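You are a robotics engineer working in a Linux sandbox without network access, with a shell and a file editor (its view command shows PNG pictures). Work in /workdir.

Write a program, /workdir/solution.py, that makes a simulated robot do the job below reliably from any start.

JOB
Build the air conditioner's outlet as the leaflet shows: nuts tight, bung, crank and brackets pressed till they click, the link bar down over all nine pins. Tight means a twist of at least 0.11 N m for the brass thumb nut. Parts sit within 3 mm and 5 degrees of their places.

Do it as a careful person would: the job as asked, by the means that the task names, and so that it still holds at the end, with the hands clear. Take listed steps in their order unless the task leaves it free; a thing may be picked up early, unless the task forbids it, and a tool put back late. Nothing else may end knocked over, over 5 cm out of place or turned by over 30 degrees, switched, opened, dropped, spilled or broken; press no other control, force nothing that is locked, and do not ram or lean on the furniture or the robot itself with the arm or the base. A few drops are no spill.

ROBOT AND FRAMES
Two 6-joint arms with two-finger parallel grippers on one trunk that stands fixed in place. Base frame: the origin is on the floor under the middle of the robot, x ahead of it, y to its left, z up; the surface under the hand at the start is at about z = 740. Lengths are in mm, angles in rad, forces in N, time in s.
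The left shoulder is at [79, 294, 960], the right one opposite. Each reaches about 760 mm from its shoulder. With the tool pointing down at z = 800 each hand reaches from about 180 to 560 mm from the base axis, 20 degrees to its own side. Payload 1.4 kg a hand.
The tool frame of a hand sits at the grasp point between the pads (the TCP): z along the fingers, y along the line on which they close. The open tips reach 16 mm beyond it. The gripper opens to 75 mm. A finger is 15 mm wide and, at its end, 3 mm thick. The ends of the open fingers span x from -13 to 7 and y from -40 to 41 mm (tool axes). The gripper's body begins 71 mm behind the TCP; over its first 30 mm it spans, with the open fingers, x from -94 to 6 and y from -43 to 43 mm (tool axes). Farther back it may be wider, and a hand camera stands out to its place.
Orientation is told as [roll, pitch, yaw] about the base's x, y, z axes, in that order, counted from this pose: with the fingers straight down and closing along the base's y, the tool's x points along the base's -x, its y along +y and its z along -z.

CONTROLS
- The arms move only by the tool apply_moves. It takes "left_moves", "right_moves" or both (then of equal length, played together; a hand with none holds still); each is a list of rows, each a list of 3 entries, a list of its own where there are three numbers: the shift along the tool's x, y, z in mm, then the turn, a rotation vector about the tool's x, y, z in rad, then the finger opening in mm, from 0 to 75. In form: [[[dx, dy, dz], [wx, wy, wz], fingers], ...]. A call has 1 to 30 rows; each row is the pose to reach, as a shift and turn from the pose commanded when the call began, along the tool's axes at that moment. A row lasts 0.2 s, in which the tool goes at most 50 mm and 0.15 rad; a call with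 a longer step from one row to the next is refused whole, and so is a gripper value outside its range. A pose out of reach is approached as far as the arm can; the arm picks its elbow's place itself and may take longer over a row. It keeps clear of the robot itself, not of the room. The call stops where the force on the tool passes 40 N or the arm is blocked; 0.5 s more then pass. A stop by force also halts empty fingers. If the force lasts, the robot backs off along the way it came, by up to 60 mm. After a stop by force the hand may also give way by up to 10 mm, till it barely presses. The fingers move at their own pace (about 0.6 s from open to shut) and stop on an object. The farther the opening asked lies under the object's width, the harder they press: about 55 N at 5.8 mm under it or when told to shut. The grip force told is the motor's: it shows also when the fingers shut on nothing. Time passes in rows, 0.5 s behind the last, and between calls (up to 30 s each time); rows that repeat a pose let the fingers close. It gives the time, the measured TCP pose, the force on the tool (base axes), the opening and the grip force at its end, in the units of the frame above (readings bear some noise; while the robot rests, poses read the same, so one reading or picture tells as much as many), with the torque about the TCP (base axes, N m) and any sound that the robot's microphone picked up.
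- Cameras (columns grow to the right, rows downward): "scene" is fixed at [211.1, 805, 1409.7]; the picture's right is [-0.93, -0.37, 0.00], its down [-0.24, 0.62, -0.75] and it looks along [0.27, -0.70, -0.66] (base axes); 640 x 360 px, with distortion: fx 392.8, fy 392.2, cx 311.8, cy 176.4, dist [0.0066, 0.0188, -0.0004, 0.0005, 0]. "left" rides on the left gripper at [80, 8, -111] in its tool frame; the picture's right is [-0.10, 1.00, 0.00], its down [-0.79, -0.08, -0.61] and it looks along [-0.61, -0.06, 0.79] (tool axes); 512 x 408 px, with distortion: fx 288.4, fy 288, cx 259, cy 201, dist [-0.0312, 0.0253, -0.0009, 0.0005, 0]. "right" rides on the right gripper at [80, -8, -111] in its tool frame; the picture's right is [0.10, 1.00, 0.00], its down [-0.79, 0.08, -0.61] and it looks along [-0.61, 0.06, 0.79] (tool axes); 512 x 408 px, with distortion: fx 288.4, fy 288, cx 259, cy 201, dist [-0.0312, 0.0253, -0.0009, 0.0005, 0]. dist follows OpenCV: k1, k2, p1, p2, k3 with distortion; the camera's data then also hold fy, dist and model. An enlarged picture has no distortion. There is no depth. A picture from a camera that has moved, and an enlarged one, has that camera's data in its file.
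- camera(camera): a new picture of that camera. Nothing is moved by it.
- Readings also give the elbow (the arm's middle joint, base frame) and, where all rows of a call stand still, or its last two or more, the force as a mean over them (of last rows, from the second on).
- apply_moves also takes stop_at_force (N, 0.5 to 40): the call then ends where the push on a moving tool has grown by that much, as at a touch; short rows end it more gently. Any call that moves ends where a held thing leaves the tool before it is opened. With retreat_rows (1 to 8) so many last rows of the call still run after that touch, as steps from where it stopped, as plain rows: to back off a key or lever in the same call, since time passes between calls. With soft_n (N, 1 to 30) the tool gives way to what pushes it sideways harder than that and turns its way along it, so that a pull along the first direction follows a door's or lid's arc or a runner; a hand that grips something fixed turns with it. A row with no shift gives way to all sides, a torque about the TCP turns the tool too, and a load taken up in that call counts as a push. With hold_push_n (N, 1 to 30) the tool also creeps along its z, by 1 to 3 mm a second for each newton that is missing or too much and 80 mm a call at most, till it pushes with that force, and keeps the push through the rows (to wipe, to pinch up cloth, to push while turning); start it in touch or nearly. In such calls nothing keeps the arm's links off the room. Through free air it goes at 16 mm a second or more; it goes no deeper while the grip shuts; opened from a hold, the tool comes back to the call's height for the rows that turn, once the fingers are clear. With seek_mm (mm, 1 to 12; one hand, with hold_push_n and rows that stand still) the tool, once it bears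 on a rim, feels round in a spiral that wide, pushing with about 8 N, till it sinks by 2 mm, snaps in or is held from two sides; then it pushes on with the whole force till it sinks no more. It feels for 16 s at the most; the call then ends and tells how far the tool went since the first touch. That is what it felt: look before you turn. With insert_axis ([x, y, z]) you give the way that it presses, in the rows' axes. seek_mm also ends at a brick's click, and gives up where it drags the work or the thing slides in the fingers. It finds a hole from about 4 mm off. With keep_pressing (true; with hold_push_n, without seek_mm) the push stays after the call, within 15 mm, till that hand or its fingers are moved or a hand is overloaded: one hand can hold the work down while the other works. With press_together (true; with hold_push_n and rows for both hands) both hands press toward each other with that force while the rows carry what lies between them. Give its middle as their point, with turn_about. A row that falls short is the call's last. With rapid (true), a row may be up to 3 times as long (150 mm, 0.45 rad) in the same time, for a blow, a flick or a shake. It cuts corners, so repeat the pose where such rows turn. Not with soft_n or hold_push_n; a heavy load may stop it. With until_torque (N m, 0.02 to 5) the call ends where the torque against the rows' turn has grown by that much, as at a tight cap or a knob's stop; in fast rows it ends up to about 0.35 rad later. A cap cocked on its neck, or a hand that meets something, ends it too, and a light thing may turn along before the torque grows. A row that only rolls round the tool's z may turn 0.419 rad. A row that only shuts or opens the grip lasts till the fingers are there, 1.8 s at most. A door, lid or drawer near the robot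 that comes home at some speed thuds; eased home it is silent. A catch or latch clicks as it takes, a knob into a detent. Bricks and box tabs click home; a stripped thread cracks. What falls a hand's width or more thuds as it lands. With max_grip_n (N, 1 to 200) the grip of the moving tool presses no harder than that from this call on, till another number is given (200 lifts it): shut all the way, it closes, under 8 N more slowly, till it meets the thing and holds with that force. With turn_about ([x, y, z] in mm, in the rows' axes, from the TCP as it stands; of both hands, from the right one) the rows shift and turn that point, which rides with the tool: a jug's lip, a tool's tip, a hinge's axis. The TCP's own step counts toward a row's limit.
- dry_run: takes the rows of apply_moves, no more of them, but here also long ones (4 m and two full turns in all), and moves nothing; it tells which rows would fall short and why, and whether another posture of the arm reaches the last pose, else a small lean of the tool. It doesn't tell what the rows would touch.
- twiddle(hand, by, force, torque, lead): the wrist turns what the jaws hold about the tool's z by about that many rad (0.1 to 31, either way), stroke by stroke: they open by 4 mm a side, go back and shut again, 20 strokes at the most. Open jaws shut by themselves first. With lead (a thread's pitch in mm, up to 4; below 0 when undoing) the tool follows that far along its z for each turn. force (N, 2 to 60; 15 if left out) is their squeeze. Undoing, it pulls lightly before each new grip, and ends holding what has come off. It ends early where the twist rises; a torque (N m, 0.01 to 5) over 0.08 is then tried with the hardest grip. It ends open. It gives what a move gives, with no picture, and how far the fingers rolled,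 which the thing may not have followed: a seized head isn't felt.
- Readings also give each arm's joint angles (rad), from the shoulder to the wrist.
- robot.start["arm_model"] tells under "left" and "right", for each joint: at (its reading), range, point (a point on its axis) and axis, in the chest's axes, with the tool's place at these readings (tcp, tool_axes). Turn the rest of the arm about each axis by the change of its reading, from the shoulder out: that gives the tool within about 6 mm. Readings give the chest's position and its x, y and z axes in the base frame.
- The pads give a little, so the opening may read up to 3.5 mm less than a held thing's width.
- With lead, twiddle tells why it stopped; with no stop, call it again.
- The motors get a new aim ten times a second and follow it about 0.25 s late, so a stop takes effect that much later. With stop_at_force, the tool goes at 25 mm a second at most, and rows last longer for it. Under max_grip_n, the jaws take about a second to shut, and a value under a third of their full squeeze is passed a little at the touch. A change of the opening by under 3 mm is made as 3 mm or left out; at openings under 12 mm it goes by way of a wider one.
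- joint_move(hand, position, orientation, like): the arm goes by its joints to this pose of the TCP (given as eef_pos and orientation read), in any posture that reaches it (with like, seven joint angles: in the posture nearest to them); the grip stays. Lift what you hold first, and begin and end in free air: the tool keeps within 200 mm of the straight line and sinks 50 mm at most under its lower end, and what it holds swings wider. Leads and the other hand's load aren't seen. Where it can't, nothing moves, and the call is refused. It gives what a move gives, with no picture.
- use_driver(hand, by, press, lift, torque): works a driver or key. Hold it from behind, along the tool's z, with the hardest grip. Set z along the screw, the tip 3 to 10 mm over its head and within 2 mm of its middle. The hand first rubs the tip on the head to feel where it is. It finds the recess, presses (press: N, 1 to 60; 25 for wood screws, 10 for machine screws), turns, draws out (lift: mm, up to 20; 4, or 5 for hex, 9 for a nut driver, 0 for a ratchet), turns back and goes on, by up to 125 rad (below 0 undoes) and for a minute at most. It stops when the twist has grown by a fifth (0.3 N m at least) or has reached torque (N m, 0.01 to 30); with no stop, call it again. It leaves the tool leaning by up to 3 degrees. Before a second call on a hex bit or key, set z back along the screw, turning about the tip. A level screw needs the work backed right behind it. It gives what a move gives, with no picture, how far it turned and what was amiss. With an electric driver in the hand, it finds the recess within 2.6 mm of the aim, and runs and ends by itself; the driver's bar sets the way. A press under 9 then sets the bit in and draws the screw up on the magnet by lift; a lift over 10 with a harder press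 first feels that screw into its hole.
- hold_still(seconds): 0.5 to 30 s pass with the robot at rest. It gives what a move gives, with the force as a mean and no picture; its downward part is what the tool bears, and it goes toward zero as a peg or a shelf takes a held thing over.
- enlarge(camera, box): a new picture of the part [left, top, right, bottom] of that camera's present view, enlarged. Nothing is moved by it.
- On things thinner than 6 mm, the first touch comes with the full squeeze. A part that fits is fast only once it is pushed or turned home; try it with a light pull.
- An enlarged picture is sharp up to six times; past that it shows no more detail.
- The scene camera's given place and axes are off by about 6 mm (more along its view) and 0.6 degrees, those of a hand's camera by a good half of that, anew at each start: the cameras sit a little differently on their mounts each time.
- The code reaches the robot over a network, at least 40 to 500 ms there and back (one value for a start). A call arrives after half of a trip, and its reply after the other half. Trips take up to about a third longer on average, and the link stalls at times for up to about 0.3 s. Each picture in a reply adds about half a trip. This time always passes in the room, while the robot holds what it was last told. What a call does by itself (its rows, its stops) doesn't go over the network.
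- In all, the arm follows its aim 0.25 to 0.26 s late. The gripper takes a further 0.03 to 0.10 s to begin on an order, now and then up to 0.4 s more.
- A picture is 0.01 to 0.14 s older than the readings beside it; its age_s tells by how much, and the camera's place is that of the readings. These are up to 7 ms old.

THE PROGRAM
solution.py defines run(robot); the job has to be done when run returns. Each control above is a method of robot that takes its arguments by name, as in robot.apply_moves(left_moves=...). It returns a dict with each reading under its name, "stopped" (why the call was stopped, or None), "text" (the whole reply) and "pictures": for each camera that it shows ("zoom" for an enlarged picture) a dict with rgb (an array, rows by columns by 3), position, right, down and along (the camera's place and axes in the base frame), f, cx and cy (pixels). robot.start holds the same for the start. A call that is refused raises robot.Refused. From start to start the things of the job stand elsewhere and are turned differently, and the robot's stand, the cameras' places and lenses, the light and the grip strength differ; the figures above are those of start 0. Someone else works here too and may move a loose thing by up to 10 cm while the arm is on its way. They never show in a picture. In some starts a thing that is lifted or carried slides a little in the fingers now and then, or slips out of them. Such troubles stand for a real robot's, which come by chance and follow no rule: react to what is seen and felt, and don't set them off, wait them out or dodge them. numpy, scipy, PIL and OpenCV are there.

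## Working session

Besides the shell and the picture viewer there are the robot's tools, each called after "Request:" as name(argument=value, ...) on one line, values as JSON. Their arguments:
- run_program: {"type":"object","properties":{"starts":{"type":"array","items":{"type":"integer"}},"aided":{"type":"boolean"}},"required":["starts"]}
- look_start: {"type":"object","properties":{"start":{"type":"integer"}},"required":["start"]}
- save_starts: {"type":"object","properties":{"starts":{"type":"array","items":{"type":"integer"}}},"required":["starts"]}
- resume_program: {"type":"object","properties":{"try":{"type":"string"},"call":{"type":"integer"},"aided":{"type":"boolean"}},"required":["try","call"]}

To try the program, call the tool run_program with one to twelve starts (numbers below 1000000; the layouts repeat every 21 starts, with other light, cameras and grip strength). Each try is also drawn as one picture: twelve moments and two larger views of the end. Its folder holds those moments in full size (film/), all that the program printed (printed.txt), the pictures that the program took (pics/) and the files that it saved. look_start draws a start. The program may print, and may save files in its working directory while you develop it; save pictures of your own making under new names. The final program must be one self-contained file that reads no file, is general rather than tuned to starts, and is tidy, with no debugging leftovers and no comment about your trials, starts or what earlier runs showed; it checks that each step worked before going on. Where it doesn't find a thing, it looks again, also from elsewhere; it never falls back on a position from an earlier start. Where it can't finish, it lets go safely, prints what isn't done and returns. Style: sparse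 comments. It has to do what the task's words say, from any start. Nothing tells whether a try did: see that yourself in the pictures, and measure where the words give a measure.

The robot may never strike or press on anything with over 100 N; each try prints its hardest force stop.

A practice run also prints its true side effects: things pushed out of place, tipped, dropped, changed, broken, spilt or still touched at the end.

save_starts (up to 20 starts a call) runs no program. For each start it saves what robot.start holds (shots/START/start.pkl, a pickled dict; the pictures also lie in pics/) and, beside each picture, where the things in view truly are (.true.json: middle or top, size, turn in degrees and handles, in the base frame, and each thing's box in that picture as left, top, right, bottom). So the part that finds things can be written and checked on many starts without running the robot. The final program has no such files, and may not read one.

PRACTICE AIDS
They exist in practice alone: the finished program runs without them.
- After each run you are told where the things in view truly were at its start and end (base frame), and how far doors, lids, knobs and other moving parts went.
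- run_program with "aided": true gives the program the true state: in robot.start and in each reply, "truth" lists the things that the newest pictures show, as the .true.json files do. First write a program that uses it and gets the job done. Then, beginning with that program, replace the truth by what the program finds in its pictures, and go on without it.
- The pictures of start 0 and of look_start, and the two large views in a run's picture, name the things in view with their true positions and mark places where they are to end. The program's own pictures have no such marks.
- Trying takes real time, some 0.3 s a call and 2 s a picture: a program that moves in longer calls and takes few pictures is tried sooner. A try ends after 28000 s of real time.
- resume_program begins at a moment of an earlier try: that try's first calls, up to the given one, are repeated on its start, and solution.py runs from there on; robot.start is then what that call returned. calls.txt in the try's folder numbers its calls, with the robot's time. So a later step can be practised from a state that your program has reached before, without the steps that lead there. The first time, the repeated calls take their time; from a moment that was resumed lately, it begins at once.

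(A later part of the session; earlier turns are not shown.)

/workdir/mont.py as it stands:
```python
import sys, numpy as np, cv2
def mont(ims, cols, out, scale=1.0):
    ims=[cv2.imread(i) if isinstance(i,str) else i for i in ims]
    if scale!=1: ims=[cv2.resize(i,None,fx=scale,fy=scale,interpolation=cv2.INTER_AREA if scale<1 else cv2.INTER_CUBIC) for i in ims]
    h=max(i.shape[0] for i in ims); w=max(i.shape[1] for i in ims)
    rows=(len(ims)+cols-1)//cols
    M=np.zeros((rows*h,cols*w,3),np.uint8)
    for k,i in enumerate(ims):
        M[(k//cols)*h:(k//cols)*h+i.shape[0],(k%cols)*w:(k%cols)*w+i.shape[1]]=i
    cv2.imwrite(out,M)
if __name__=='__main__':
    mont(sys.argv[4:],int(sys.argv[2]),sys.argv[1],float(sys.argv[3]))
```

```bash
cd /workdir && cat src/parts.py src/belief.py
```

```text
# ---------------------------------------------------------------- what the things look like

ACROSS = rot_z(math.pi / 2) @ rot_x(math.pi / 2)
RAIL_Y, RAIL_TOP = 13.0, 15.0
VANE_X = [-185.0 + 40 * i for i in range(8)]
STUD_X = (132.0, 184.0)
MOTOR_X = 158.0
DRAIN = (-20.0, 42.0)
SOCKETS = ((-195.0, -39.0), (195.0, -39.0))
MOTOR_HOLE = (45.0, 0.0)
BAR_HOLES = [-171.5 + 40 * i for i in range(8)] + [171.5]
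VANE_NESTS = [(x, y) for x in (-120, -40, 40, 120) for y in (-22, 22)]


def base_shape():
    solids = [block(-205, 205, -63, 63.3, 3.9, 4.2), block(-205, 111.9, 2, 24, 4.2, RAIL_TOP),
              block(-205, 111.7, 60.2, 63.35, 4.2, 22.4), rod(9.1, 4.2, 13.1, DRAIN)]
    holes = [level(circle(4.3, 16, (x, RAIL_Y)), RAIL_TOP) for x in VANE_X] + [level(circle(5.2, 20, DRAIN), 13.1)]
    for x, y in SOCKETS:
        solids.append(block(x - 9, x + 9, y - 15.9, y + 15.9, 4.2, 15, 2))
        holes.append(level(oblong(x - 4.3, x + 4.3, y - 10.3, y + 10.3), 15))
    for x in STUD_X:
        solids += [rod(5.9, 4.2, 22, (x, RAIL_Y)), turned([(2.55, 22), (2.55, 37), (2.0, 37.9)], (x, RAIL_Y))]
    return Shape(solids, holes, 2.5)


def vane_shape():
    blade = np.array([[21.3, 12.1], [21.3, 55.6], [1.9, 55.6], [-22.8, 43.7], [-24.85, 39.5], [-24.85, 19.2],
                      [-19.9, 12.1]])
    return Shape([turned([(2.7, 0), (3.88, 1.3), (3.88, 9.85)]), rod(9, 9.85, 11.85), moved(ACROSS, slab(blade, -1.24, 1.24)),
                  rod(4.6, 52.4, 55.8, (0, 17)), turned([(2.18, 55.8), (2.18, 64.1), (0.5, 67)], (0, 17))], step=1.2)


def crank_shape():
    return Shape([rod(6.5, 0, 35), block(-4.7, 4.7, 0, 21.6, 29.2, 34.99, 4),
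                  turned([(2.2, 35), (2.2, 43), (0.6, 46)], (0, 17))], step=1)


def bracket_shape():
    tenon = [level(oblong(d - 4, 4 - d, d - 10, 10 - d), z) for d, z in ((1.35, 0), (0, 1.3), (0, 10.25))]
    prongs = [[level(oblong(d - 5.9, 5.9 - d, y + d - 4.8, y + 4.8 - d), z) for d, z in ((0, 22.2), (0, 32.9), (2.1, 35))]
              for y in (10.2, -10.2)]
    return Shape([tenon, block(-5.9, 5.9, -15, 15, 10.25, 22.2)] + prongs, step=1)


def motor_shape():
    round_end, square_end = oblong(-33, 33, -7, 7, 6), oblong(-33, 33, -7, 7, 3.5)
    plate = np.vstack([round_end[:5], square_end[5:15], round_end[15:]])
    return Shape([turned([(13.3, 0), (14.1, 1.1), (14.1, 19.4)]), slab(plate, 19.0, 19.4),
                  turned([(2.41, 19.4), (2.41, 30.6), (1.9, 31.1)])],
                 [level(circle(3.17, 16, (x, 0)), 19.4) for x in (-26, 26)], step=1)


def bung_shape():
    return Shape([turned([(3.9, 0), (4.95, 1.1), (4.95, 7.5)]), turned([(8.5, 7.5), (8.5, 17.6), (7.5, 18.6)])], step=1)


def nut_shape():
    return Shape([rod(6.3, 0, 4.75), turned([(9.92, 4.75), (9.92, 13.05), (9.2, 14)])], [level(circle(2.8, 16), 14)], step=1)


def bar_shape():
    blocks = [block(x - 11.7, x + 11.7, -6.9, 6.9, 4.9, 10.6) for x in (-111.5, -31.5, 48.5)]
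    return Shape([block(-180, 180, -7, 7, 0, 4.9, 3.5)] + blocks,
                 [level(circle(2.93, 16, (x, 0)), 4.9) for x in BAR_HOLES])


def louvre_shape():
    y = np.linspace(1, -1, 9)
    section = np.vstack([np.column_stack([21 * y, 1.1 + 7.5 * (1 - y * y)]), [[-21, 0], [21, 0]]])
    return Shape([moved(ACROSS, slab(section, -186, 186)), block(186, 203, -5, 5, 0, 6), block(-203, -186, -5, 5, 0, 6)])


def rack_shape():
    return Shape([block(-150, 150, -62, 62, 0, 7.5)] + [block(x - 2.5, x + 2.5, -60, 60, 7.5, 18) for x in (-120, 120)],
                 step=4)


def vane_block_shape():
    return Shape([block(-150, 150, -45, 45, 0, 15)], [level(circle(4.4, 16, p), 15) for p in VANE_NESTS], step=3)


def parts_block_shape():
    holes = [circle(5.5, 16, (-115, 25)), circle(14.8, 24, MOTOR_HOLE)]
    holes += [oblong(104.5, 125.5, y - 4.5, y + 4.5) for y in (-25, 25)]
    return Shape([block(-150, 150, -52, 52, 0, 15, 2.5), rod(2.4, 15, 25, (-115, -25))],
                 [level(h, 15) for h in holes], step=3)


def finger_solids(opening):
    """Each finger as tip, middle and root, in the tool's axes."""
    solids = []
    for side in (1, -1):
        def ring(z, x0, x1, y0, y1):
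            return level(oblong(x0, x1, *sorted(side * (opening / 2 + 0.14 + y) for y in (y0, y1))), z)
        knee, middle = ring(-11.4, -26.2, 6.8, 0, 7.5), ring(-33, -49.1, 7.3, 2.6, 16)
        solids += [[knee, ring(15, -6.3, 7, 0, 2.7), ring(16, -3.1, 5.6, 0, 2.4)], [middle, knee],
                   [ring(-54, -84, 7.5, 4, 25), middle]]
    return solids


def gripper_solids(opening):
    reach = max(opening / 2 + 28, 44)
    return finger_solids(opening) + [block(-96, 8, -reach, reach, -72, -52), block(-96, 8, -46, 46, -92, -72)]


def leaflet_shape():
    return Shape([moved(rot_x(-29 * DEG), block(-210, 210, 0, 1, 0, 297))], step=8)


BEAM = Shape([block(-80, 165, y, y + 43, 793, 853) for y in range(-430, 430, 43)], step=500)
MAT, DARK, PALE, WOOD, BRASS, ORANGE, RED, BLUE = range(1, 9)


class Kind:
    """A sort of thing. ups are the directions in it that can point up when it is at rest, turn is the
    angle after which it looks the same (0: round), and blur and scale_blur tell how far one
    picture's fit may be off (mm and degrees; share of the distance)."""

    def __init__(self, name, shape, colour, count=1, ups=((0, 0, 1),), turn=360, dark=0,
                 blur=(0.1, 0.1, 0.1, 0.7, 0.7, 0.5), scale_blur=0.006):
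        self.name, self.shape, self.colour, self.count, self.turn = name, shape, colour, count, turn
        self.blur, self.scale_blur, self.dark = vec(*blur), scale_blur, dark
        self.low, self.high = shape.corners.min(0), shape.corners.max(0)
        self.middle, self.radius = (self.low + self.high) / 2, np.linalg.norm(self.high - self.low) / 2
        self.rests = [self.set_down(pose(R=Rotation.align_vectors([UP], [unit(vec(*up))])[0].as_matrix())) for up in ups]

    def set_down(self, R):
        """The pose with that turn in which it rests over the origin."""
        return shift(*-apply(R, self.middle)[:2], -apply(R, self.shape.corners)[:, 2].min()) @ R


LARGE = dict(blur=(0.12, 0.12, 0.12, 0.06, 0.06, 0.03), scale_blur=0.001)
LONG = dict(blur=(0.1, 0.1, 0.1, 0.15, 0.15, 0.03), scale_blur=0.001)
ROUGH = dict(blur=(0.5, 0.5, 0.5, 0.2, 0.2, 0.2))
ANY_WAY = ((0, 0, 1), (1, 0, 0), (0, 0, -1))
BASE = Kind('base', base_shape(), PALE, **LARGE)
LEAFLET = Kind('leaflet', leaflet_shape(), PALE, blur=(3, 3, 3, 1, 1, 1), scale_blur=0.02)
RACK = Kind('rack', rack_shape(), WOOD, turn=180, **ROUGH)
VANE_BLOCK = Kind('vane block', vane_block_shape(), WOOD, turn=180, blur=(0.2, 0.2, 0.2, 0.1, 0.1, 0.1), scale_blur=0.003)
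PARTS_BLOCK = Kind('parts block', parts_block_shape(), WOOD, **ROUGH)
BAR = Kind('link bar', bar_shape(), BLUE, **LONG)
LOUVRE = Kind('louvre', louvre_shape(), PALE, turn=180, **LONG)
BUNG = Kind('bung', bung_shape(), RED, ups=ANY_WAY, turn=0)
MOTOR = Kind('motor', motor_shape(), PALE)
NUT = Kind('nut', nut_shape(), BRASS, 2, ANY_WAY, turn=0)
CRANK = Kind('crank', crank_shape(), ORANGE,
             ups=[(0, 0, 1)] + [(math.sin(a * DEG), math.cos(a * DEG), 0) for a in (96, -96, 60, -60, 30, -30, 0)])
VANE = Kind('vane', vane_shape(), DARK, 8, ((0, 0, 1), (1, -0.05, 0.12), (-1, -0.05, 0.12)), dark=1)
BRACKET = Kind('bracket', bracket_shape(), PALE, 2, ANY_WAY + ((0, 1, 0),), turn=180)
SMALL = (BUNG, NUT, CRANK, BRACKET, MOTOR, VANE)
CLICKING = (BUNG, CRANK, BRACKET)
KINDS = SMALL + (BASE, LEAFLET, RACK, VANE_BLOCK, PARTS_BLOCK, BAR, LOUVRE)
BOARDS = {BASE: 4.2, RACK: 7.5, VANE_BLOCK: 15.0, PARTS_BLOCK: 15.0}
HOLLOWS = {VANE_BLOCK: [(x, y, 6, 5.0) for x, y in VANE_NESTS],
           PARTS_BLOCK: [(-115, 25, 7, 7.5), (*MOTOR_HOLE, 15, 4.0), (115, 25, 10, 4.7), (115, -25, 10, 4.7)]}


class Thing:
    def __init__(self, kind, T=None):
        self.kind, self.T, self.worth = kind, T, 0.0
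        self.held = self.lodged = self.fast = False
        self.seat = None

    def middle(self):
        return apply(self.T, self.kind.middle)


# The leaflet's steps: the part, its places on the base, and how far it goes in from the first touch.
STEPS = ((BUNG, [shift(*DRAIN, 5.6)], 7.5),
         (MOTOR, [shift(MOTOR_X, RAIL_Y, 3.9)], 15.8),
         (NUT, [shift(x, RAIL_Y, 23.3) for x in STUD_X], 14.6),
         (CRANK, [shift(MOTOR_X, RAIL_Y, 25.6)], 9.3),
         (VANE, [shift(x, RAIL_Y, 5) for x in VANE_X[3::-1]], 10.0),
         (VANE, [shift(x, RAIL_Y, 5) for x in VANE_X[:3:-1]], 10.0),
         (BAR, [shift(-13.5, RAIL_Y + 17, 60.8)], 11.2),
         (BRACKET, [shift(x, y, 4.7) for x, y in SOCKETS], 10.3),
         (LOUVRE, [shift(0, SOCKETS[0][1], 26.9)], 12.8))


# ---------------------------------------------------------------- where the hands and things truly are

LINK_MASS = (1.0, 1.0, 0.4, 0.35, 0.9)
LINK_CENTRE = ((0, 0, 132), (-50, 0, 120), (0, 0, 60), (0, 0, 20), (15, 0, 70))
JOINT_AXIS = (2, 1, 1, 1, 0, 2)


def joint_lines(hand, q):
    F = frames(hand, q)
    return F, np.array([f[:3, 3] for f in F[:6]]), np.array([f[:3, k] for f, k in zip(F, JOINT_AXIS)])


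def weight_torque(hand, q):
    F, points, axes = joint_lines(hand, q)
    torque = np.zeros(6)
    for i, (mass, centre) in enumerate(zip(LINK_MASS, LINK_CENTRE)):
        arm = apply(F[i + 1], centre) - points[:i + 2]
        torque[:i + 2] += 9.81e-3 * mass * (arm[:, 0] * axes[:i + 2, 1] - arm[:, 1] * axes[:i + 2, 0])
    return torque


def about(point, x):
    """A small motion x, given in the room's axes about point."""
    return pose(point) @ exp(x) @ pose(-point)


def carried(R, origin, p):
    """How p moves with a small motion that is given in the axes R about origin."""
    return np.block([[R, np.cross(R.T, p - origin).T], [np.zeros((3, 3)), R]])


class Belief:
    """One Kalman filter over the joints' errors, the camera mounts and the poses of the things.

    A joint's error is an offset, a sag under weight, a once-a-turn ripple and a local rest that
    fades as the arm moves on; the arm's foot may be off as well."""

    SIZE = 42
    LOCAL, ROOT, MOUNT = slice(24, 30), slice(30, 36), slice(36, 42)
    LOCAL_SPREAD, KEEP = vec(0.08, 0.07, 0.09, 0.15, 0.15, 0.15) * DEG, vec(0.88, 0.96, 0.97, 0.96, 0.93, 0.93)
    MEAN = np.concatenate([vec(0, 0.4, -0.3, 1, 0, 0) * DEG, vec(0, 0.02, 0.1, 0.3, 0.75, 0.2) * DEG, np.zeros(18),
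                           vec(0, 0, 0.5, 0, -0.65, 0) * MM_DEG, np.zeros(6)])
    SPREAD = np.concatenate([vec(0.35, 0.2, 0.2, 2, 1.3, 2.3) * DEG, vec(0, 0.02, 0.03, 0.08, 0.2, 0.8) * DEG,
                             np.full(12, 0.12 * DEG), LOCAL_SPREAD, vec(12, 10, 2, 0.15, 0.15, 0.3) * MM_DEG,
                             vec(3.5, 2.5, 4, 0.3, 0.3, 0.3) * MM_DEG])

    def __init__(self, start):
        self.told = {hand: inv(read_pose(hand, start)) @ camera_pose(start['pictures'][hand]) for hand in SIDE}
        self.first = {hand: i * self.SIZE for i, hand in enumerate(SIDE)}
        self.x = np.concatenate([self.MEAN, self.MEAN, np.zeros(len(SMALL))])
        self.P = np.diag(np.concatenate([self.SPREAD, self.SPREAD, np.full(len(SMALL), 0.01)]) ** 2)
        self.q = {hand: read_joints(hand, start) for hand in SIDE}
        self.things = []
        for hand, q in self.q.items():
            T = forward(hand, q)
            J = self.hand_motion(hand, q, T[:3, 3])[:3]
            J[:, self.part(hand, self.MOUNT)] = 0
            S, noise = J @ self.P @ J.T, np.eye(3) * 4.0 ** 2
            self.learn(J, S + noise, T[:3, 3] - (T @ self.error(hand, q))[:3, 3], 0)

    def part(self, hand, which=slice(0, SIZE)):
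        return slice(self.first[hand] + which.start, self.first[hand] + which.stop)

    def fade(self, hand, q):
        return math.exp(-np.linalg.norm(q - self.q[hand]) / 0.6)

    def terms(self, hand, q):
        return np.array([np.ones(6), weight_torque(hand, q), np.sin(q), np.cos(q), np.full(6, self.fade(hand, q))])

    def flex(self, hand):
        """How far the links bend about each joint, per N m."""
        return np.maximum(self.x[self.part(hand, slice(6, 12))], 0)

    def error(self, hand, q):
        """The true tool pose in the axes of the pose that is read."""
        x = self.x[self.part(hand)]
        dq = (self.terms(hand, q) * x[:30].reshape(5, 6)).sum(0)
        return inv(forward(hand, q)) @ about(root(hand), x[self.ROOT]) @ forward(hand, q + dq)

    def mount(self, hand):
        return exp(self.x[self.part(hand, self.MOUNT)]) @ self.told[hand]

    def camera(self, view):
        return view.read @ self.error(view.hand, view.q) @ self.mount(view.hand)

    def move_to(self, hand, q):
        keep = self.fade(hand, q) * self.KEEP
        k = self.part(hand, self.LOCAL)
        self.x[k] *= keep
        self.P[k] *= keep[:, None]
        self.P[:, k] *= keep
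        self.P[k, k] += np.diag(self.LOCAL_SPREAD ** 2) * (1 - keep ** 2)
        self.q[hand] = q

    def slot(self, thing):
        i = len(self.x) + 6 * self.things.index(thing)
        return slice(i, i + 6)

    def put(self, thing, T, spread, axes=None, on=None):
        """Forgets what was known of the thing's pose; with on, the new one is known from that thing's."""
        if thing not in self.things:
            self.things.append(thing)
            self.P = np.pad(self.P, (0, 6))
        k, F = self.slot(thing), np.eye(len(self.P))
        F[k] = 0
        if on:
            F[k, self.slot(on)] = carried(np.eye(3), on.T[:3, 3], T[:3, 3])
        self.P = F @ self.P @ F.T
        thing.T = T
        self.loosen(thing, spread, axes=axes)

    def forget(self, thing):
        if thing in self.things:
            self.P = np.delete(np.delete(self.P, self.slot(thing), 0), self.slot(thing), 1)
            self.things.remove(thing)

    @contextlib.contextmanager
    def trial(self):
        """What is learnt meanwhile is forgotten afterwards."""
        x, P, things, poses = self.x.copy(), self.P.copy(), list(self.things), [t.T for t in self.things]
        try:
            yield
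        finally:
            self.x, self.P, self.things = x, P, things
            for thing, T in zip(things, poses):
                thing.T = T

    def loosen(self, thing, spread, origin=None, axes=None):
        k = self.slot(thing)
        p = thing.T[:3, 3]
        J = carried(np.eye(3) if axes is None else axes[:3, :3], p if origin is None else origin, p)
        self.P[k, k] += J @ np.diag((np.asarray(spread) * MM_DEG) ** 2) @ J.T

    def reframe(self, thing, hand, q, tool, taken):
        """A held thing's pose is kept in the tool's axes, any other in the room's."""
        self.move_to(hand, q)
        world = thing.T if taken else tool @ thing.T
        J = self.hand_motion(hand, q, world[:3, 3])
        J[:, self.part(hand, self.MOUNT)] = 0
        k, R = self.slot(thing), np.kron(np.eye(2), tool[:3, :3])
        F = np.eye(len(self.P))
        F[k] = R.T @ (F[k] - J) if taken else R @ F[k] + J
        self.P = F @ self.P @ F.T
        thing.T, thing.held = (inv(tool) @ world if taken else world), taken
        self.rescale(thing.kind)

    def rescale(self, kind):
        """How large a small part seems depends on how it is lit and what lies behind it."""
        if kind in SMALL:
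            k = 2 * self.SIZE + SMALL.index(kind)
            self.x[k] = self.P[k] = self.P[:, k] = 0
            self.P[k, k] = (0.015 if kind is VANE else 0.01) ** 2

    def lift_along_ray(self, thing, hand, tool, rise):
        """Moves a held part along the camera's line of sight, so that it looks the same but is higher."""
        ray = thing.middle() - self.mount(hand)[:3, 3]
        share = rise / min(tool[2, :3] @ ray, -0.4 * np.linalg.norm(ray))
        thing.T = pose(share * ray) @ thing.T
        self.x[2 * self.SIZE + SMALL.index(thing.kind)] -= share

    def hand_motion(self, hand, q, p):
        """How a point p that rides with the camera moves as each unknown changes."""
        F, points, axes = joint_lines(hand, q)
        joint = np.vstack([np.cross(axes, p - points).T, axes.T])
        J = np.zeros((6, len(self.P)))
        J[:, self.part(hand)] = np.hstack([joint * t for t in self.terms(hand, q)] +
                                          [carried(np.eye(3), root(hand), p), carried(F[6][:3, :3], F[6][:3, 3], p)])
        return J

    def learn(self, J, S, motion, cov):
        K = self.P @ J.T @ np.linalg.inv(S)
        step = K @ motion
        self.P -= K @ (S - cov) @ K.T
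        self.P = (self.P + self.P.T) / 2
        self.x += step[:len(self.x)]
        for thing in self.things:
            thing.T = about(thing.T[:3, 3], step[self.slot(thing)]) @ thing.T

    def match(self, view, thing, screens=()):
        """Fits the thing in the picture; the result goes to accept if it is good."""
        if thing.held:
            view.T = self.mount(view.hand)
            J = np.zeros((6, len(self.P)))
            J[:, self.part(view.hand, self.MOUNT)] = -carried(np.eye(3), np.zeros(3), thing.T[:3, 3])
        else:
            view.T = self.camera(view)
            J = -self.hand_motion(view.hand, view.q, thing.T[:3, 3])
        J[:, self.slot(thing)] = np.eye(6)
        T, ray = thing.T, thing.middle() - view.T[:3, 3]
        if thing.kind in SMALL:
            scale = 2 * self.SIZE + SMALL.index(thing.kind)
            T, J[:3, scale] = pose(ray * self.x[scale]) @ T, ray
        S = J @ self.P @ J.T + np.diag((thing.kind.blur * MM_DEG) ** 2)
        S[:3, :3] += np.outer(ray, ray) * thing.kind.scale_blur ** 2
        pivot = pose(R=thing.T[:3, :3].T)
        tint = None if view.colours is None else view.colours == thing.kind.colour
        found = locate(thing.kind.shape, view, T, S, pivot, tint, dark=thing.kind.dark, screens=screens)
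        found.update = J, S, log(inv(T @ pivot) @ found.T @ pivot), found.cov
        found.surprise = found.update[2] @ np.linalg.solve(S, found.update[2])
        view.T = self.camera(view)
        return found

    def accept(self, view, found):
        self.learn(*found.update)
        view.T = self.camera(view)

    def match_fingers(self, hand, views):
        """Finds the camera's true mount from the fingers in its pictures."""
        J = np.zeros((6, len(self.P)))
        J[:, self.part(hand, self.MOUNT)] = -np.eye(6)
        for view in views:
            tips = Shape([s for s in finger_solids(view.opening) if s[0][0, 2] > -40], step=1.5)
            tips.keep((tips.points[:, 2] > -28) & (np.abs(tips.points[:, 2] + 11.4) > 0.05))
            view.T = self.mount(hand)
            view.blocked[:] = False
            S = J @ self.P @ J.T + np.diag((0.08 * MM_DEG) ** 2)
            found = locate(tips, view, np.eye(4), S, np.eye(4), dark=1, outline=True)
            if found.score < 0.5:
                return False
            self.learn(J, S, log(found.T), found.cov)
        return True
```

```bash
cd /workdir && cat lg.sh; ls runs/024_start26 | grep -v '^v[0-9]' ; grep -n 'PRINT\|FIT' runs/024_start26/out.txt | cut -c1-160; tail -2 runs/024_start26/out.txt
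```

```text
#!/bin/bash
# lg.sh run from_pattern nlines [exclude]
awk -v p="$2" 'f||$0~p{f=1;print}' /workdir/runs/$1/out.txt | grep -v "trim${4:+\\|$4}" | head -n $3 | sed 's/; the commanded.*//; s/(the readings.*//; s/  */ /g' | cut -c1-170
calls.txt
film
film.png
fits.pkl
nogrip891.pkl
nogrip897.pkl
out.txt
pics
printed.txt
solution.py
50:  85 c51 FIT bung [-20.   42.    5.6] cpu31
129: 197 c118 FITTED bung True base [501.8  63.  739.7] y-96 t0
130: 197 c118 FIT motor [158.   13.    3.9] cpu36
166: 243 c146 FITTED motor True base [503.5  64.7 739.7] y-97 t0
167: 243 c146 FIT nut [132.   13.   23.3] cpu41
298: 555 c291 FITTED nut True base [506.7  63.2 739.7] y-99 t0
299: 555 c291 FIT nut [184.   13.   23.3] cpu51
432: 864 c439 FITTED nut True base [514.6  65.7 739.7] y-102 t0
433: 864 c439 FIT crank [158.   13.   25.6] cpu60
575:1118 c579 FITTED crank True base [510.8  62.6 739.6] y-103 t0
576:1118 c579 FIT vane [-65.  13.   5.] cpu105
611:1162 c608 FITTED vane True base [513.1  65.9 739.6] y-103 t0
612:1162 c608 FIT vane [-105.   13.    5.] cpu113
651:1202 c637 FITTED vane True base [513.2  66.7 739.6] y-103 t0
652:1202 c637 FIT vane [-145.   13.    5.] cpu119
690:1249 c668 FITTED vane True base [513.   67.7 739.6] y-103 t0
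691:1249 c668 FIT vane [-185.   13.    5.] cpu128
735:1295 c699 FITTED vane True base [513.4  67.9 739.6] y-102 t0
736:1295 c699 FIT vane [95. 13.  5.] cpu136
780:1346 c731 FITTED vane True base [512.7  63.6 739.6] y-103 t0
781:1346 c731 FIT vane [55. 13.  5.] cpu144
817:1397 c762 FITTED vane True base [512.   66.8 739.5] y-103 t0
818:1397 c762 FIT vane [15. 13.  5.] cpu149
936:1605 c856 PRINT again: the vane does not go in
947:1615 c863 PRINT again: the vane is not where it seemed to be
959:1650 c882 PRINT again: the fingers did not close on the vane
964:1654 c885 PRINT again: the vane is not where it seemed to be
973:1663 c891 PRINT again: no grip reaches the vane and its place
982:1674 c897 PRINT again: no grip reaches the vane and its place
983:1674 c897 FITTED vane False base [513.   65.8 739.5] y-103 t0
984:1674 c897 PRINT not done: vane
985:1674 c897 PRINT not done: vane
986:1674 c897 PRINT not done: link bar
987:1674 c897 PRINT not done: bracket
988:1674 c897 PRINT not done: bracket
989:1674 c897 PRINT not done: louvre
1681 c898 scales [-0.2 -0.4 -0.2  0.   0.2 -1.4]
1681 c898 END cpu211
```

```bash
cd /workdir && for s in 20 21 22 27 29 30 33 34 36 37 39; do echo "== $s"; grep 'PRINT' runs/024_start$s/out.txt | grep -v 'not done' | cut -c1-110; tail -1 runs/024_start$s/out.txt; done
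```

```text
== 20
 127 c54 PRINT again: no grip reaches the bung and its place
 136 c57 PRINT again: no grip reaches the bung and its place
 146 c60 PRINT again: no grip reaches the bung and its place
 155 c63 PRINT again: no grip reaches the bung and its place
 164 c66 PRINT again: no grip reaches the bung and its place
 172 c69 PRINT again: no grip reaches the bung and its place
 184 c70 END cpu66
== 21
 127 c53 PRINT again: the bung is not where it seemed to be
1641 c784 PRINT again: the vane does not go in
1819 c874 PRINT again: the vane does not sit in its place
2607 c1311 END cpu309
== 22
1037 c501 PRINT again: the crank is not where it seemed to be
1089 c527 PRINT again: the crank is not where it seemed to be
1310 c626 PRINT again: the crank is not where it seemed to be
1541 c733 END cpu201
== 27
1396 c753 PRINT again: the fingers did not close on the vane
1400 c756 PRINT again: the vane is not where it seemed to be
1454 c791 PRINT again: the vane is not where it seemed to be
1622 c891 END cpu178
== 29
 515 c260 PRINT again: no grip reaches the nut and its place
 519 c264 PRINT again: no grip reaches the nut and its place
 523 c268 PRINT again: no grip reaches the nut and its place
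 528 c272 PRINT again: no grip reaches the nut and its place
 532 c276 PRINT again: no grip reaches the nut and its place
 537 c280 PRINT again: no grip reaches the nut and its place
 543 c282 END cpu63
== 30
1744 c908 PRINT again: the bracket does not lie as it did
1974 c1028 END cpu257
== 33
 716 c367 PRINT again: the fingers did not close on the nut
 718 c371 PRINT again: no grip reaches the nut and its place
 722 c374 PRINT again: no grip reaches the nut and its place
 726 c377 PRINT again: no grip reaches the nut and its place
 730 c380 PRINT again: no grip reaches the nut and its place
 734 c383 PRINT again: no grip reaches the nut and its place
 741 c384 END cpu70
== 34
 120 c56 PRINT again: the bung does not lie as it did
 125 c61 PRINT again: the bung does not lie as it did
1661 c912 PRINT again: the arm was stopped
1952 c1092 END cpu222
== 36
 130 c56 PRINT again: the bung does not lie as it did
 133 c58 PRINT again: the bung is not where it seemed to be
2391 c1236 END cpu296
== 37
 220 c130 PRINT again: the nut does not lie as it did
 223 c133 PRINT again: the nut is not where it seemed to be
 705 c375 PRINT again: the nut does not go in
1273 c677 PRINT again: the vane has slipped out of the fingers
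1332 c720 PRINT again: the vane does not sit in its place
1347 c728 PRINT again: no grip reaches the vane and its place
1354 c731 PRINT again: no grip reaches the vane and its place
1359 c734 PRINT again: no grip reaches the vane and its place
1369 c741 PRINT again: the vane is not where it seemed to be
1376 c743 END cpu146
== 39
2030 c960 END cpu184
```

```bash
cd /workdir && ./lg.sh 024_start26 'FIT vane .15' 170 'misfit'
```

```text
1397 c762 FIT vane [15. 13. 5.] cpu149
1408 c766 v270 see vane block 1.00/84 s14 [-0.9 3.5 0. 0.2 0.1 0.3] 
1408 c767 v271 see vane 0.81/117 s0 [ 0.2 -0. 0.3 -0. -0.1 -0. ] 
1408 c767 examine vane True [436. 468.3 740. ] y143 t0 w1.40
1408 c767 carry vane left w4.4 cost4.6 from [425.4 457.8 813.1] y-82 t10 to [535.3 44.1 817.7] y32 t10 base
1416 c770 v272 see vane 0.80/97 s3 [-1. 1.6 0.2 0.2 0.2 0.1] 
1418 c772 v273 see vane 0.73/67 s0 [-0. 0.3 -0.1 0. 0. -0. ] 
1421 c774 v274 see vane 0.69/78 s0 [ 0. 0.1 0.2 0. 0.1 -0.2] 
1428 c779 v275 held vane 0.15/69 s3 [-1.3 -1.3 1.1 -0.1 -0.7 -0.1] BAD
1428 c779 picked inhand [-0. 0. -0.8 0.1 -0.1 0.2]
1428 c779 place w 3.1 55.8
1439 c783 v276 see base 0.97/198 s2 [ 2.2 -1.9 0.1 -0.1 -0. -0.2] 
1439 c784 v277 see base 0.97/173 s0 [ 0.1 -0.1 0.1 -0. -0. 0. ] 
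1439 c784 v277 held vane 0.11/51 s1 [-0.9 0.7 -0.5 -0. -0.7 -0.4] BAD
1439 c784 at [-3.1 2.3 34.3] [0.1 0.3 0.3] F [ 3.4 -3.7 -0.2]
1443 c786 v278 see base 0.94/155 s2 [-0.7 -0.3 -0.3 -0. 0.1 -0.1] 
1443 c786 v278 held vane 0.22/52 s1 [-0.6 0.9 -0.1 -0.2 -0.4 -0.8] BAD
1443 c786 at [ 0.7 -0.9 14.7] [0. 0.1 0.2] F [-3.6 2.6 -0.2]
1446 c788 v279 see base 0.97/147 s0 [ 0.2 0.9 -1.2 0.1 0. 0. ] 
1446 c788 v279 held vane 0.17/51 s1 [-1.8 0.4 -0.5 -0. -1.4 -0. ] BAD
1446 c788 at [ 0.9 0.6 10.2] [ 0.2 -0.2 0.2] F [-4.1 2.4 5.7]
1446 c788 alongray -1.0
1450 c791 v280 see base 0.83/201 s1 [-0.2 -1. -0.3 -0.1 0. -0.1] 
1456 c793 v281 see base 0.97/149 s2 [-0.2 0.1 0.2 0. -0. 0.1] 
1456 c793 v281 held vane 0.23/51 s1 [-1.7 0.5 -0.4 -0. -1.2 -0.3] BAD
1456 c793 at [ 0.1 0.5 12.8] [-0.1 0.1 0.1] F [-2.2 2.6 -0.7]
1464 c796 v282 see base 0.95/145 s0 [-0.2 0.4 -0.8 0.1 0.1 -0. ] 
1464 c796 v282 held vane 0.21/48 s1 [-2.6 0.4 -0.8 0. -2.2 -0.1] BAD
1464 c796 at [ 1.5 -0.7 9.3] [-0.1 -0.4 -0.1] F [-0.8 0.7 3.6]
1469 c799 v283 see base 0.84/197 s1 [-0.3 -0.3 -0.3 -0.1 0.1 -0.1] 
1474 c801 v284 see base 0.98/153 s1 [ 0.2 0.1 -0. 0. -0. 0.1] 
1474 c801 v284 held vane 0.19/50 s1 [-1.4 0.6 -0.4 0.1 -0.9 -0.7] BAD
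1474 c801 at [ 0.6 0.4 14.6] [-0.2 -0.1 0.3] F [0.8 0.6 0.8]
1483 c804 v285 see base 0.94/146 s0 [-0.2 0.2 -0.7 0. 0. -0.1] 
1483 c804 v285 held vane 0.20/50 s1 [-2.6 0.4 -0.7 -0.1 -2.1 -0.2] BAD
1483 c804 at [ 1.3 -0.8 9.4] [-0.3 -0.5 0. ] F [-5.6 4.7 3.1]
1488 c807 v286 see base 0.83/197 s1 [-0.2 -0.4 -0.2 -0.1 0. -0.1] 
1493 c809 v287 see base 0.97/157 s0 [ 0.1 0.3 -0.1 0. -0. 0.1] 
1493 c809 v287 held vane 0.15/42 s5 [-5.6 0.1 -0.8 0.3 -3.6 -0.6] BAD
1493 c809 at [-1.1 -0.7 13.8] [ 0.1 -0.1 -0. ] F [-2.4 2.4 1. ]
1502 c812 v288 see base 0.93/148 s0 [-0.4 0.4 -0.9 0.1 0.1 0. ] 
1502 c812 v288 held vane 0.12/51 s1 [-1.6 0.4 -0.7 0.1 -1.2 -0.5] BAD
1502 c812 at [ 0.8 -1.2 9.1] [-0. -0.3 -0.1] F [ 2.6 -1.6 5.9]
1506 c815 v289 see base 0.83/197 s1 [-0.3 -0.6 -0.2 -0.1 0. -0.1] 
1512 c817 v290 see base 0.95/148 s2 [ 0.5 0.2 0.5 -0. -0.1 0.1] 
1512 c817 v290 held vane 0.12/53 s0 [-0.2 0.6 -0.1 -0.1 -0.2 -0.2] BAD
1512 c817 at [-0.7 1.3 12.7] [0.1 0.1 0.1] F [ 2.3 -0.2 1.2]
1521 c820 v291 see base 0.95/145 s0 [-0.5 0.4 -1. 0.1 0.1 -0. ] 
1521 c820 v291 held vane 0.17/47 s2 [-3.7 0.3 -0.6 -0. -2.6 -0.4] BAD
1521 c820 at [1.4 0.6 9. ] [ 0. -0.4 -0. ] F [ 0.2 -1.4 6.3]
1525 c823 v292 see base 0.83/198 s2 [-0.2 -0.4 -0.6 -0.1 0.1 -0. ] 
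1531 c825 v293 see base 0.97/149 s1 [ 0.2 0.3 0.3 0. -0. 0. ] 
1531 c825 v293 held vane 0.18/50 s1 [-1. 0.7 -0.4 0.1 -0.7 -0.8] BAD
1531 c825 at [-0.3 0.7 11.9] [ 0.3 0.2 -0.1] F [ 2.8 -2.1 0.1]
1540 c828 v294 see base 0.93/147 s0 [-0.2 0.4 -0.8 0.1 0. 0.1] 
1540 c828 v294 held vane 0.17/48 s2 [-3.5 0.3 -1. 0.1 -2.6 -0.4] BAD
1540 c828 at [ 2.7 -0.7 9.2] [-0.1 -0.5 0.1] F [ 2.4 -2.4 5.2]
1544 c831 v295 see base 0.83/198 s1 [-0.2 -0.5 0.2 -0. 0. 0. ] 
1550 c833 v296 see base 0.96/152 s1 [ 0.2 0.2 -0.2 -0. -0. -0. ] 
1550 c833 v296 held vane 0.13/52 s1 [ 0.2 1. 0.6 -0.2 0.6 -1. ] BAD
1550 c833 at [-1.5 1. 13.8] [ 0.1 0.2 -0. ] F [-0.2 0.4 1.2]
1558 c836 v297 see base 0.96/145 s0 [-0.5 0.1 -1. 0.1 0.1 -0.1] 
1558 c836 v297 held vane 0.15/48 s1 [-2.9 0.4 -0.7 0. -2.2 -0.3] BAD
1558 c836 at [ 0.8 -0.1 9. ] [-0. -0.4 -0.1] F [-3.9 2.7 4.1]
1563 c839 v298 see base 0.83/198 s0 [-0.2 -0.4 -0.1 -0.1 0.1 0.1] 
1569 c841 v299 see base 0.96/154 s1 [ 0.2 0.5 -0.2 0. 0. -0. ] 
1569 c841 v299 held vane 0.19/53 s0 [ 0.2 0.6 -0. -0.1 0.3 -0.2] BAD
1569 c841 at [ 0.1 -0.2 14. ] [ 0. -0.1 -0.1] F [-3.1 2.4 0.6]
1577 c844 v300 see base 0.97/146 s0 [-0.4 0.1 -0.8 0.1 -0.1 -0.1] 
1577 c844 v300 held vane 0.16/49 s1 [-2.7 0.4 -0.7 0. -2.1 -0.3] BAD
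1577 c844 at [ 1.1 -0.7 9.1] [-0.2 -0.4 -0. ] F [-3.4 2.2 3.3]
1582 c847 v301 see base 0.84/199 s1 [-0.4 -0.4 0.3 -0. 0. -0.1] 
1582 c847 put_back
1582 c847 place w 3.1 55.5
1596 c851 v302 held vane 0.13/53 s3 [-2.1 -1.6 0.8 0.2 -1.1 -0.1] BAD
1596 c851 at [-0.8 -0.4 23.9] [-0.2 0.1 -0. ] F [-0.7 -1.1 -0.3]
1599 c853 v303 held vane 0.10/55 s3 [-1.1 -1.5 1. 0.2 -0.4 -0.1] BAD
1599 c853 at [ 0.3 -0.2 8. ] [-0.2 0. 0. ] F [-0.5 -0.1 0.7]
1602 c854 placed F [-2.2 -1. 1.8]
1605 c856 PRINT again: the vane does not go in
1610 c859 v304 see vane block 1.00/85 s7 [-0.8 2.3 0. 0.2 0.1 0.2] 
1610 c860 v305 see vane 0.37/110 s1 [-1.3 3. 0.9 -0.1 0.2 2.4] BAD
1610 c860 examine vane False [487.6 480.8 747.8] y-144 t83 w1.00
1615 c862 v306 see base 0.99/41 s7 [-0.5 2.8 -1.7 0.1 0.2 0.3] 
1615 c862 v306 see vane block 0.94/90 s3 [ 0.2 0.7 1.1 -0.1 -0.1 0. ] 
1615 c863 v307 see vane 0.20/145 s1 [ 0.4 -1.2 1.3 -0.4 0.5 2.1] BAD
1615 c863 examine vane False [458.8 457.2 740. ] y7 t0 w0.98
1615 c863 forget vane [458.8 457.2 740. ] y7 t0
1615 c863 PRINT again: the vane is not where it seemed to be
1623 c866 v308 see vane block 0.99/56 s1 [-1.1 0.5 0.7 0.1 0. 0. ] 
1623 c867 v309 see vane 0.88/104 s0 [-0. 0. 1.3 -0. 0.4 0. ] 
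1623 c867 examine vane True [197.4 207.4 740. ] y0 t0 w1.35
1623 c867 carry vane left w4.4 cost6.1 from [199.6 222.2 813.2] y135 t10 to [536.3 43. 817.6] y32 t10 base
1631 c869 ! l F [-0.2 -0.5 -0.4] M [0.02, -0.01, 0.0] z875.9 w 43.9 left hand out of reach, approached as far as the arm can: row 1 (row 1: the arm would meet the robot's
1634 c872 v310 see vane 0.84/97 s0 [-0.3 0.1 0.5 -0. 0.2 0. ] 
1637 c874 v311 see vane 0.77/67 s0 [ 0.2 -0.2 0.3 0. 0.1 0. ] 
1640 c876 v312 see vane 0.75/77 s1 [-0.1 -0.2 0.4 0.2 0. -0.3] 
1650 c882 PRINT again: the fingers did not close on the vane
1654 c885 v313 see vane block 0.97/56 s1 [-0.9 0. 0.4 0. 0. -0. ] 
1654 c885 forget vane [197.5 207.7 739.6] y0 t0
1654 c885 forget vane [197.5 207.7 739.6] y0 t0
1654 c885 PRINT again: the vane is not where it seemed to be
1658 c887 v314 see vane block 0.92/68 s1 [-0.5 0.1 0.8 0.1 -0. 0.1] 
1658 c888 v315 see vane 0.40/138 s13 [-1.4 3.9 -6.6 -5.3 1.4 -5.3] BAD
1658 c888 examine vane False [234.2 222.4 747.8] y56 t83 w1.17
1663 c890 v316 see vane block 0.80/93 s3 [-1.3 0.7 0.9 0.2 0.1 0.1] 
1663 c891 v317 see vane 0.86/133 s6 [ -0.5 0.1 5.6 -10.9 14.4 -1.1] 
1663 c891 examine vane True [235. 225.6 750.9] y-152 t83 w1.16
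1663 c891 PRINT again: no grip reaches the vane and its place
1668 c893 v318 see vane block 0.97/119 s1 [-0.4 0.6 0.4 0.1 -0.1 0.2] 
1668 c894 v319 see vane 0.64/158 s1 [ 0.4 0.3 -0.4 -1.7 -0.7 -0.1] BAD
1668 c894 examine vane False [235. 225.6 750.9] y-152 t83 w1.16
1674 c896 v320 see vane block 0.98/70 s2 [-0.7 0.7 0.7 0.1 0. 0.1] 
1674 c897 v321 see vane 0.82/137 s8 [ -1.1 2. 3.9 -13.7 12.4 -4.7] 
1674 c897 examine vane True [235.7 225.7 749.7] y-145 t82 w0.97
1674 c897 PRINT again: no grip reaches the vane and its place
1674 c897 FITTED vane False base [513. 65.8 739.5] y-103 t0
1674 c897 PRINT not done: vane
1674 c897 PRINT not done: vane
1674 c897 PRINT not done: link bar
1674 c897 PRINT not done: bracket
1674 c897 PRINT not done: bracket
1674 c897 PRINT not done: louvre
1681 c898 scales [-0.2 -0.4 -0.2 0. 0.2 -1.4]
1681 c898 END cpu211
```

```bash
cd /workdir/runs/024_start26 && python ../../mont.py ../../v/a.jpg 3 1 v271.jpg v274.jpg v275.jpg v278.jpg v279.jpg v303.jpg v309.jpg v312.jpg v317.jpg
```

```text
(no output)
```

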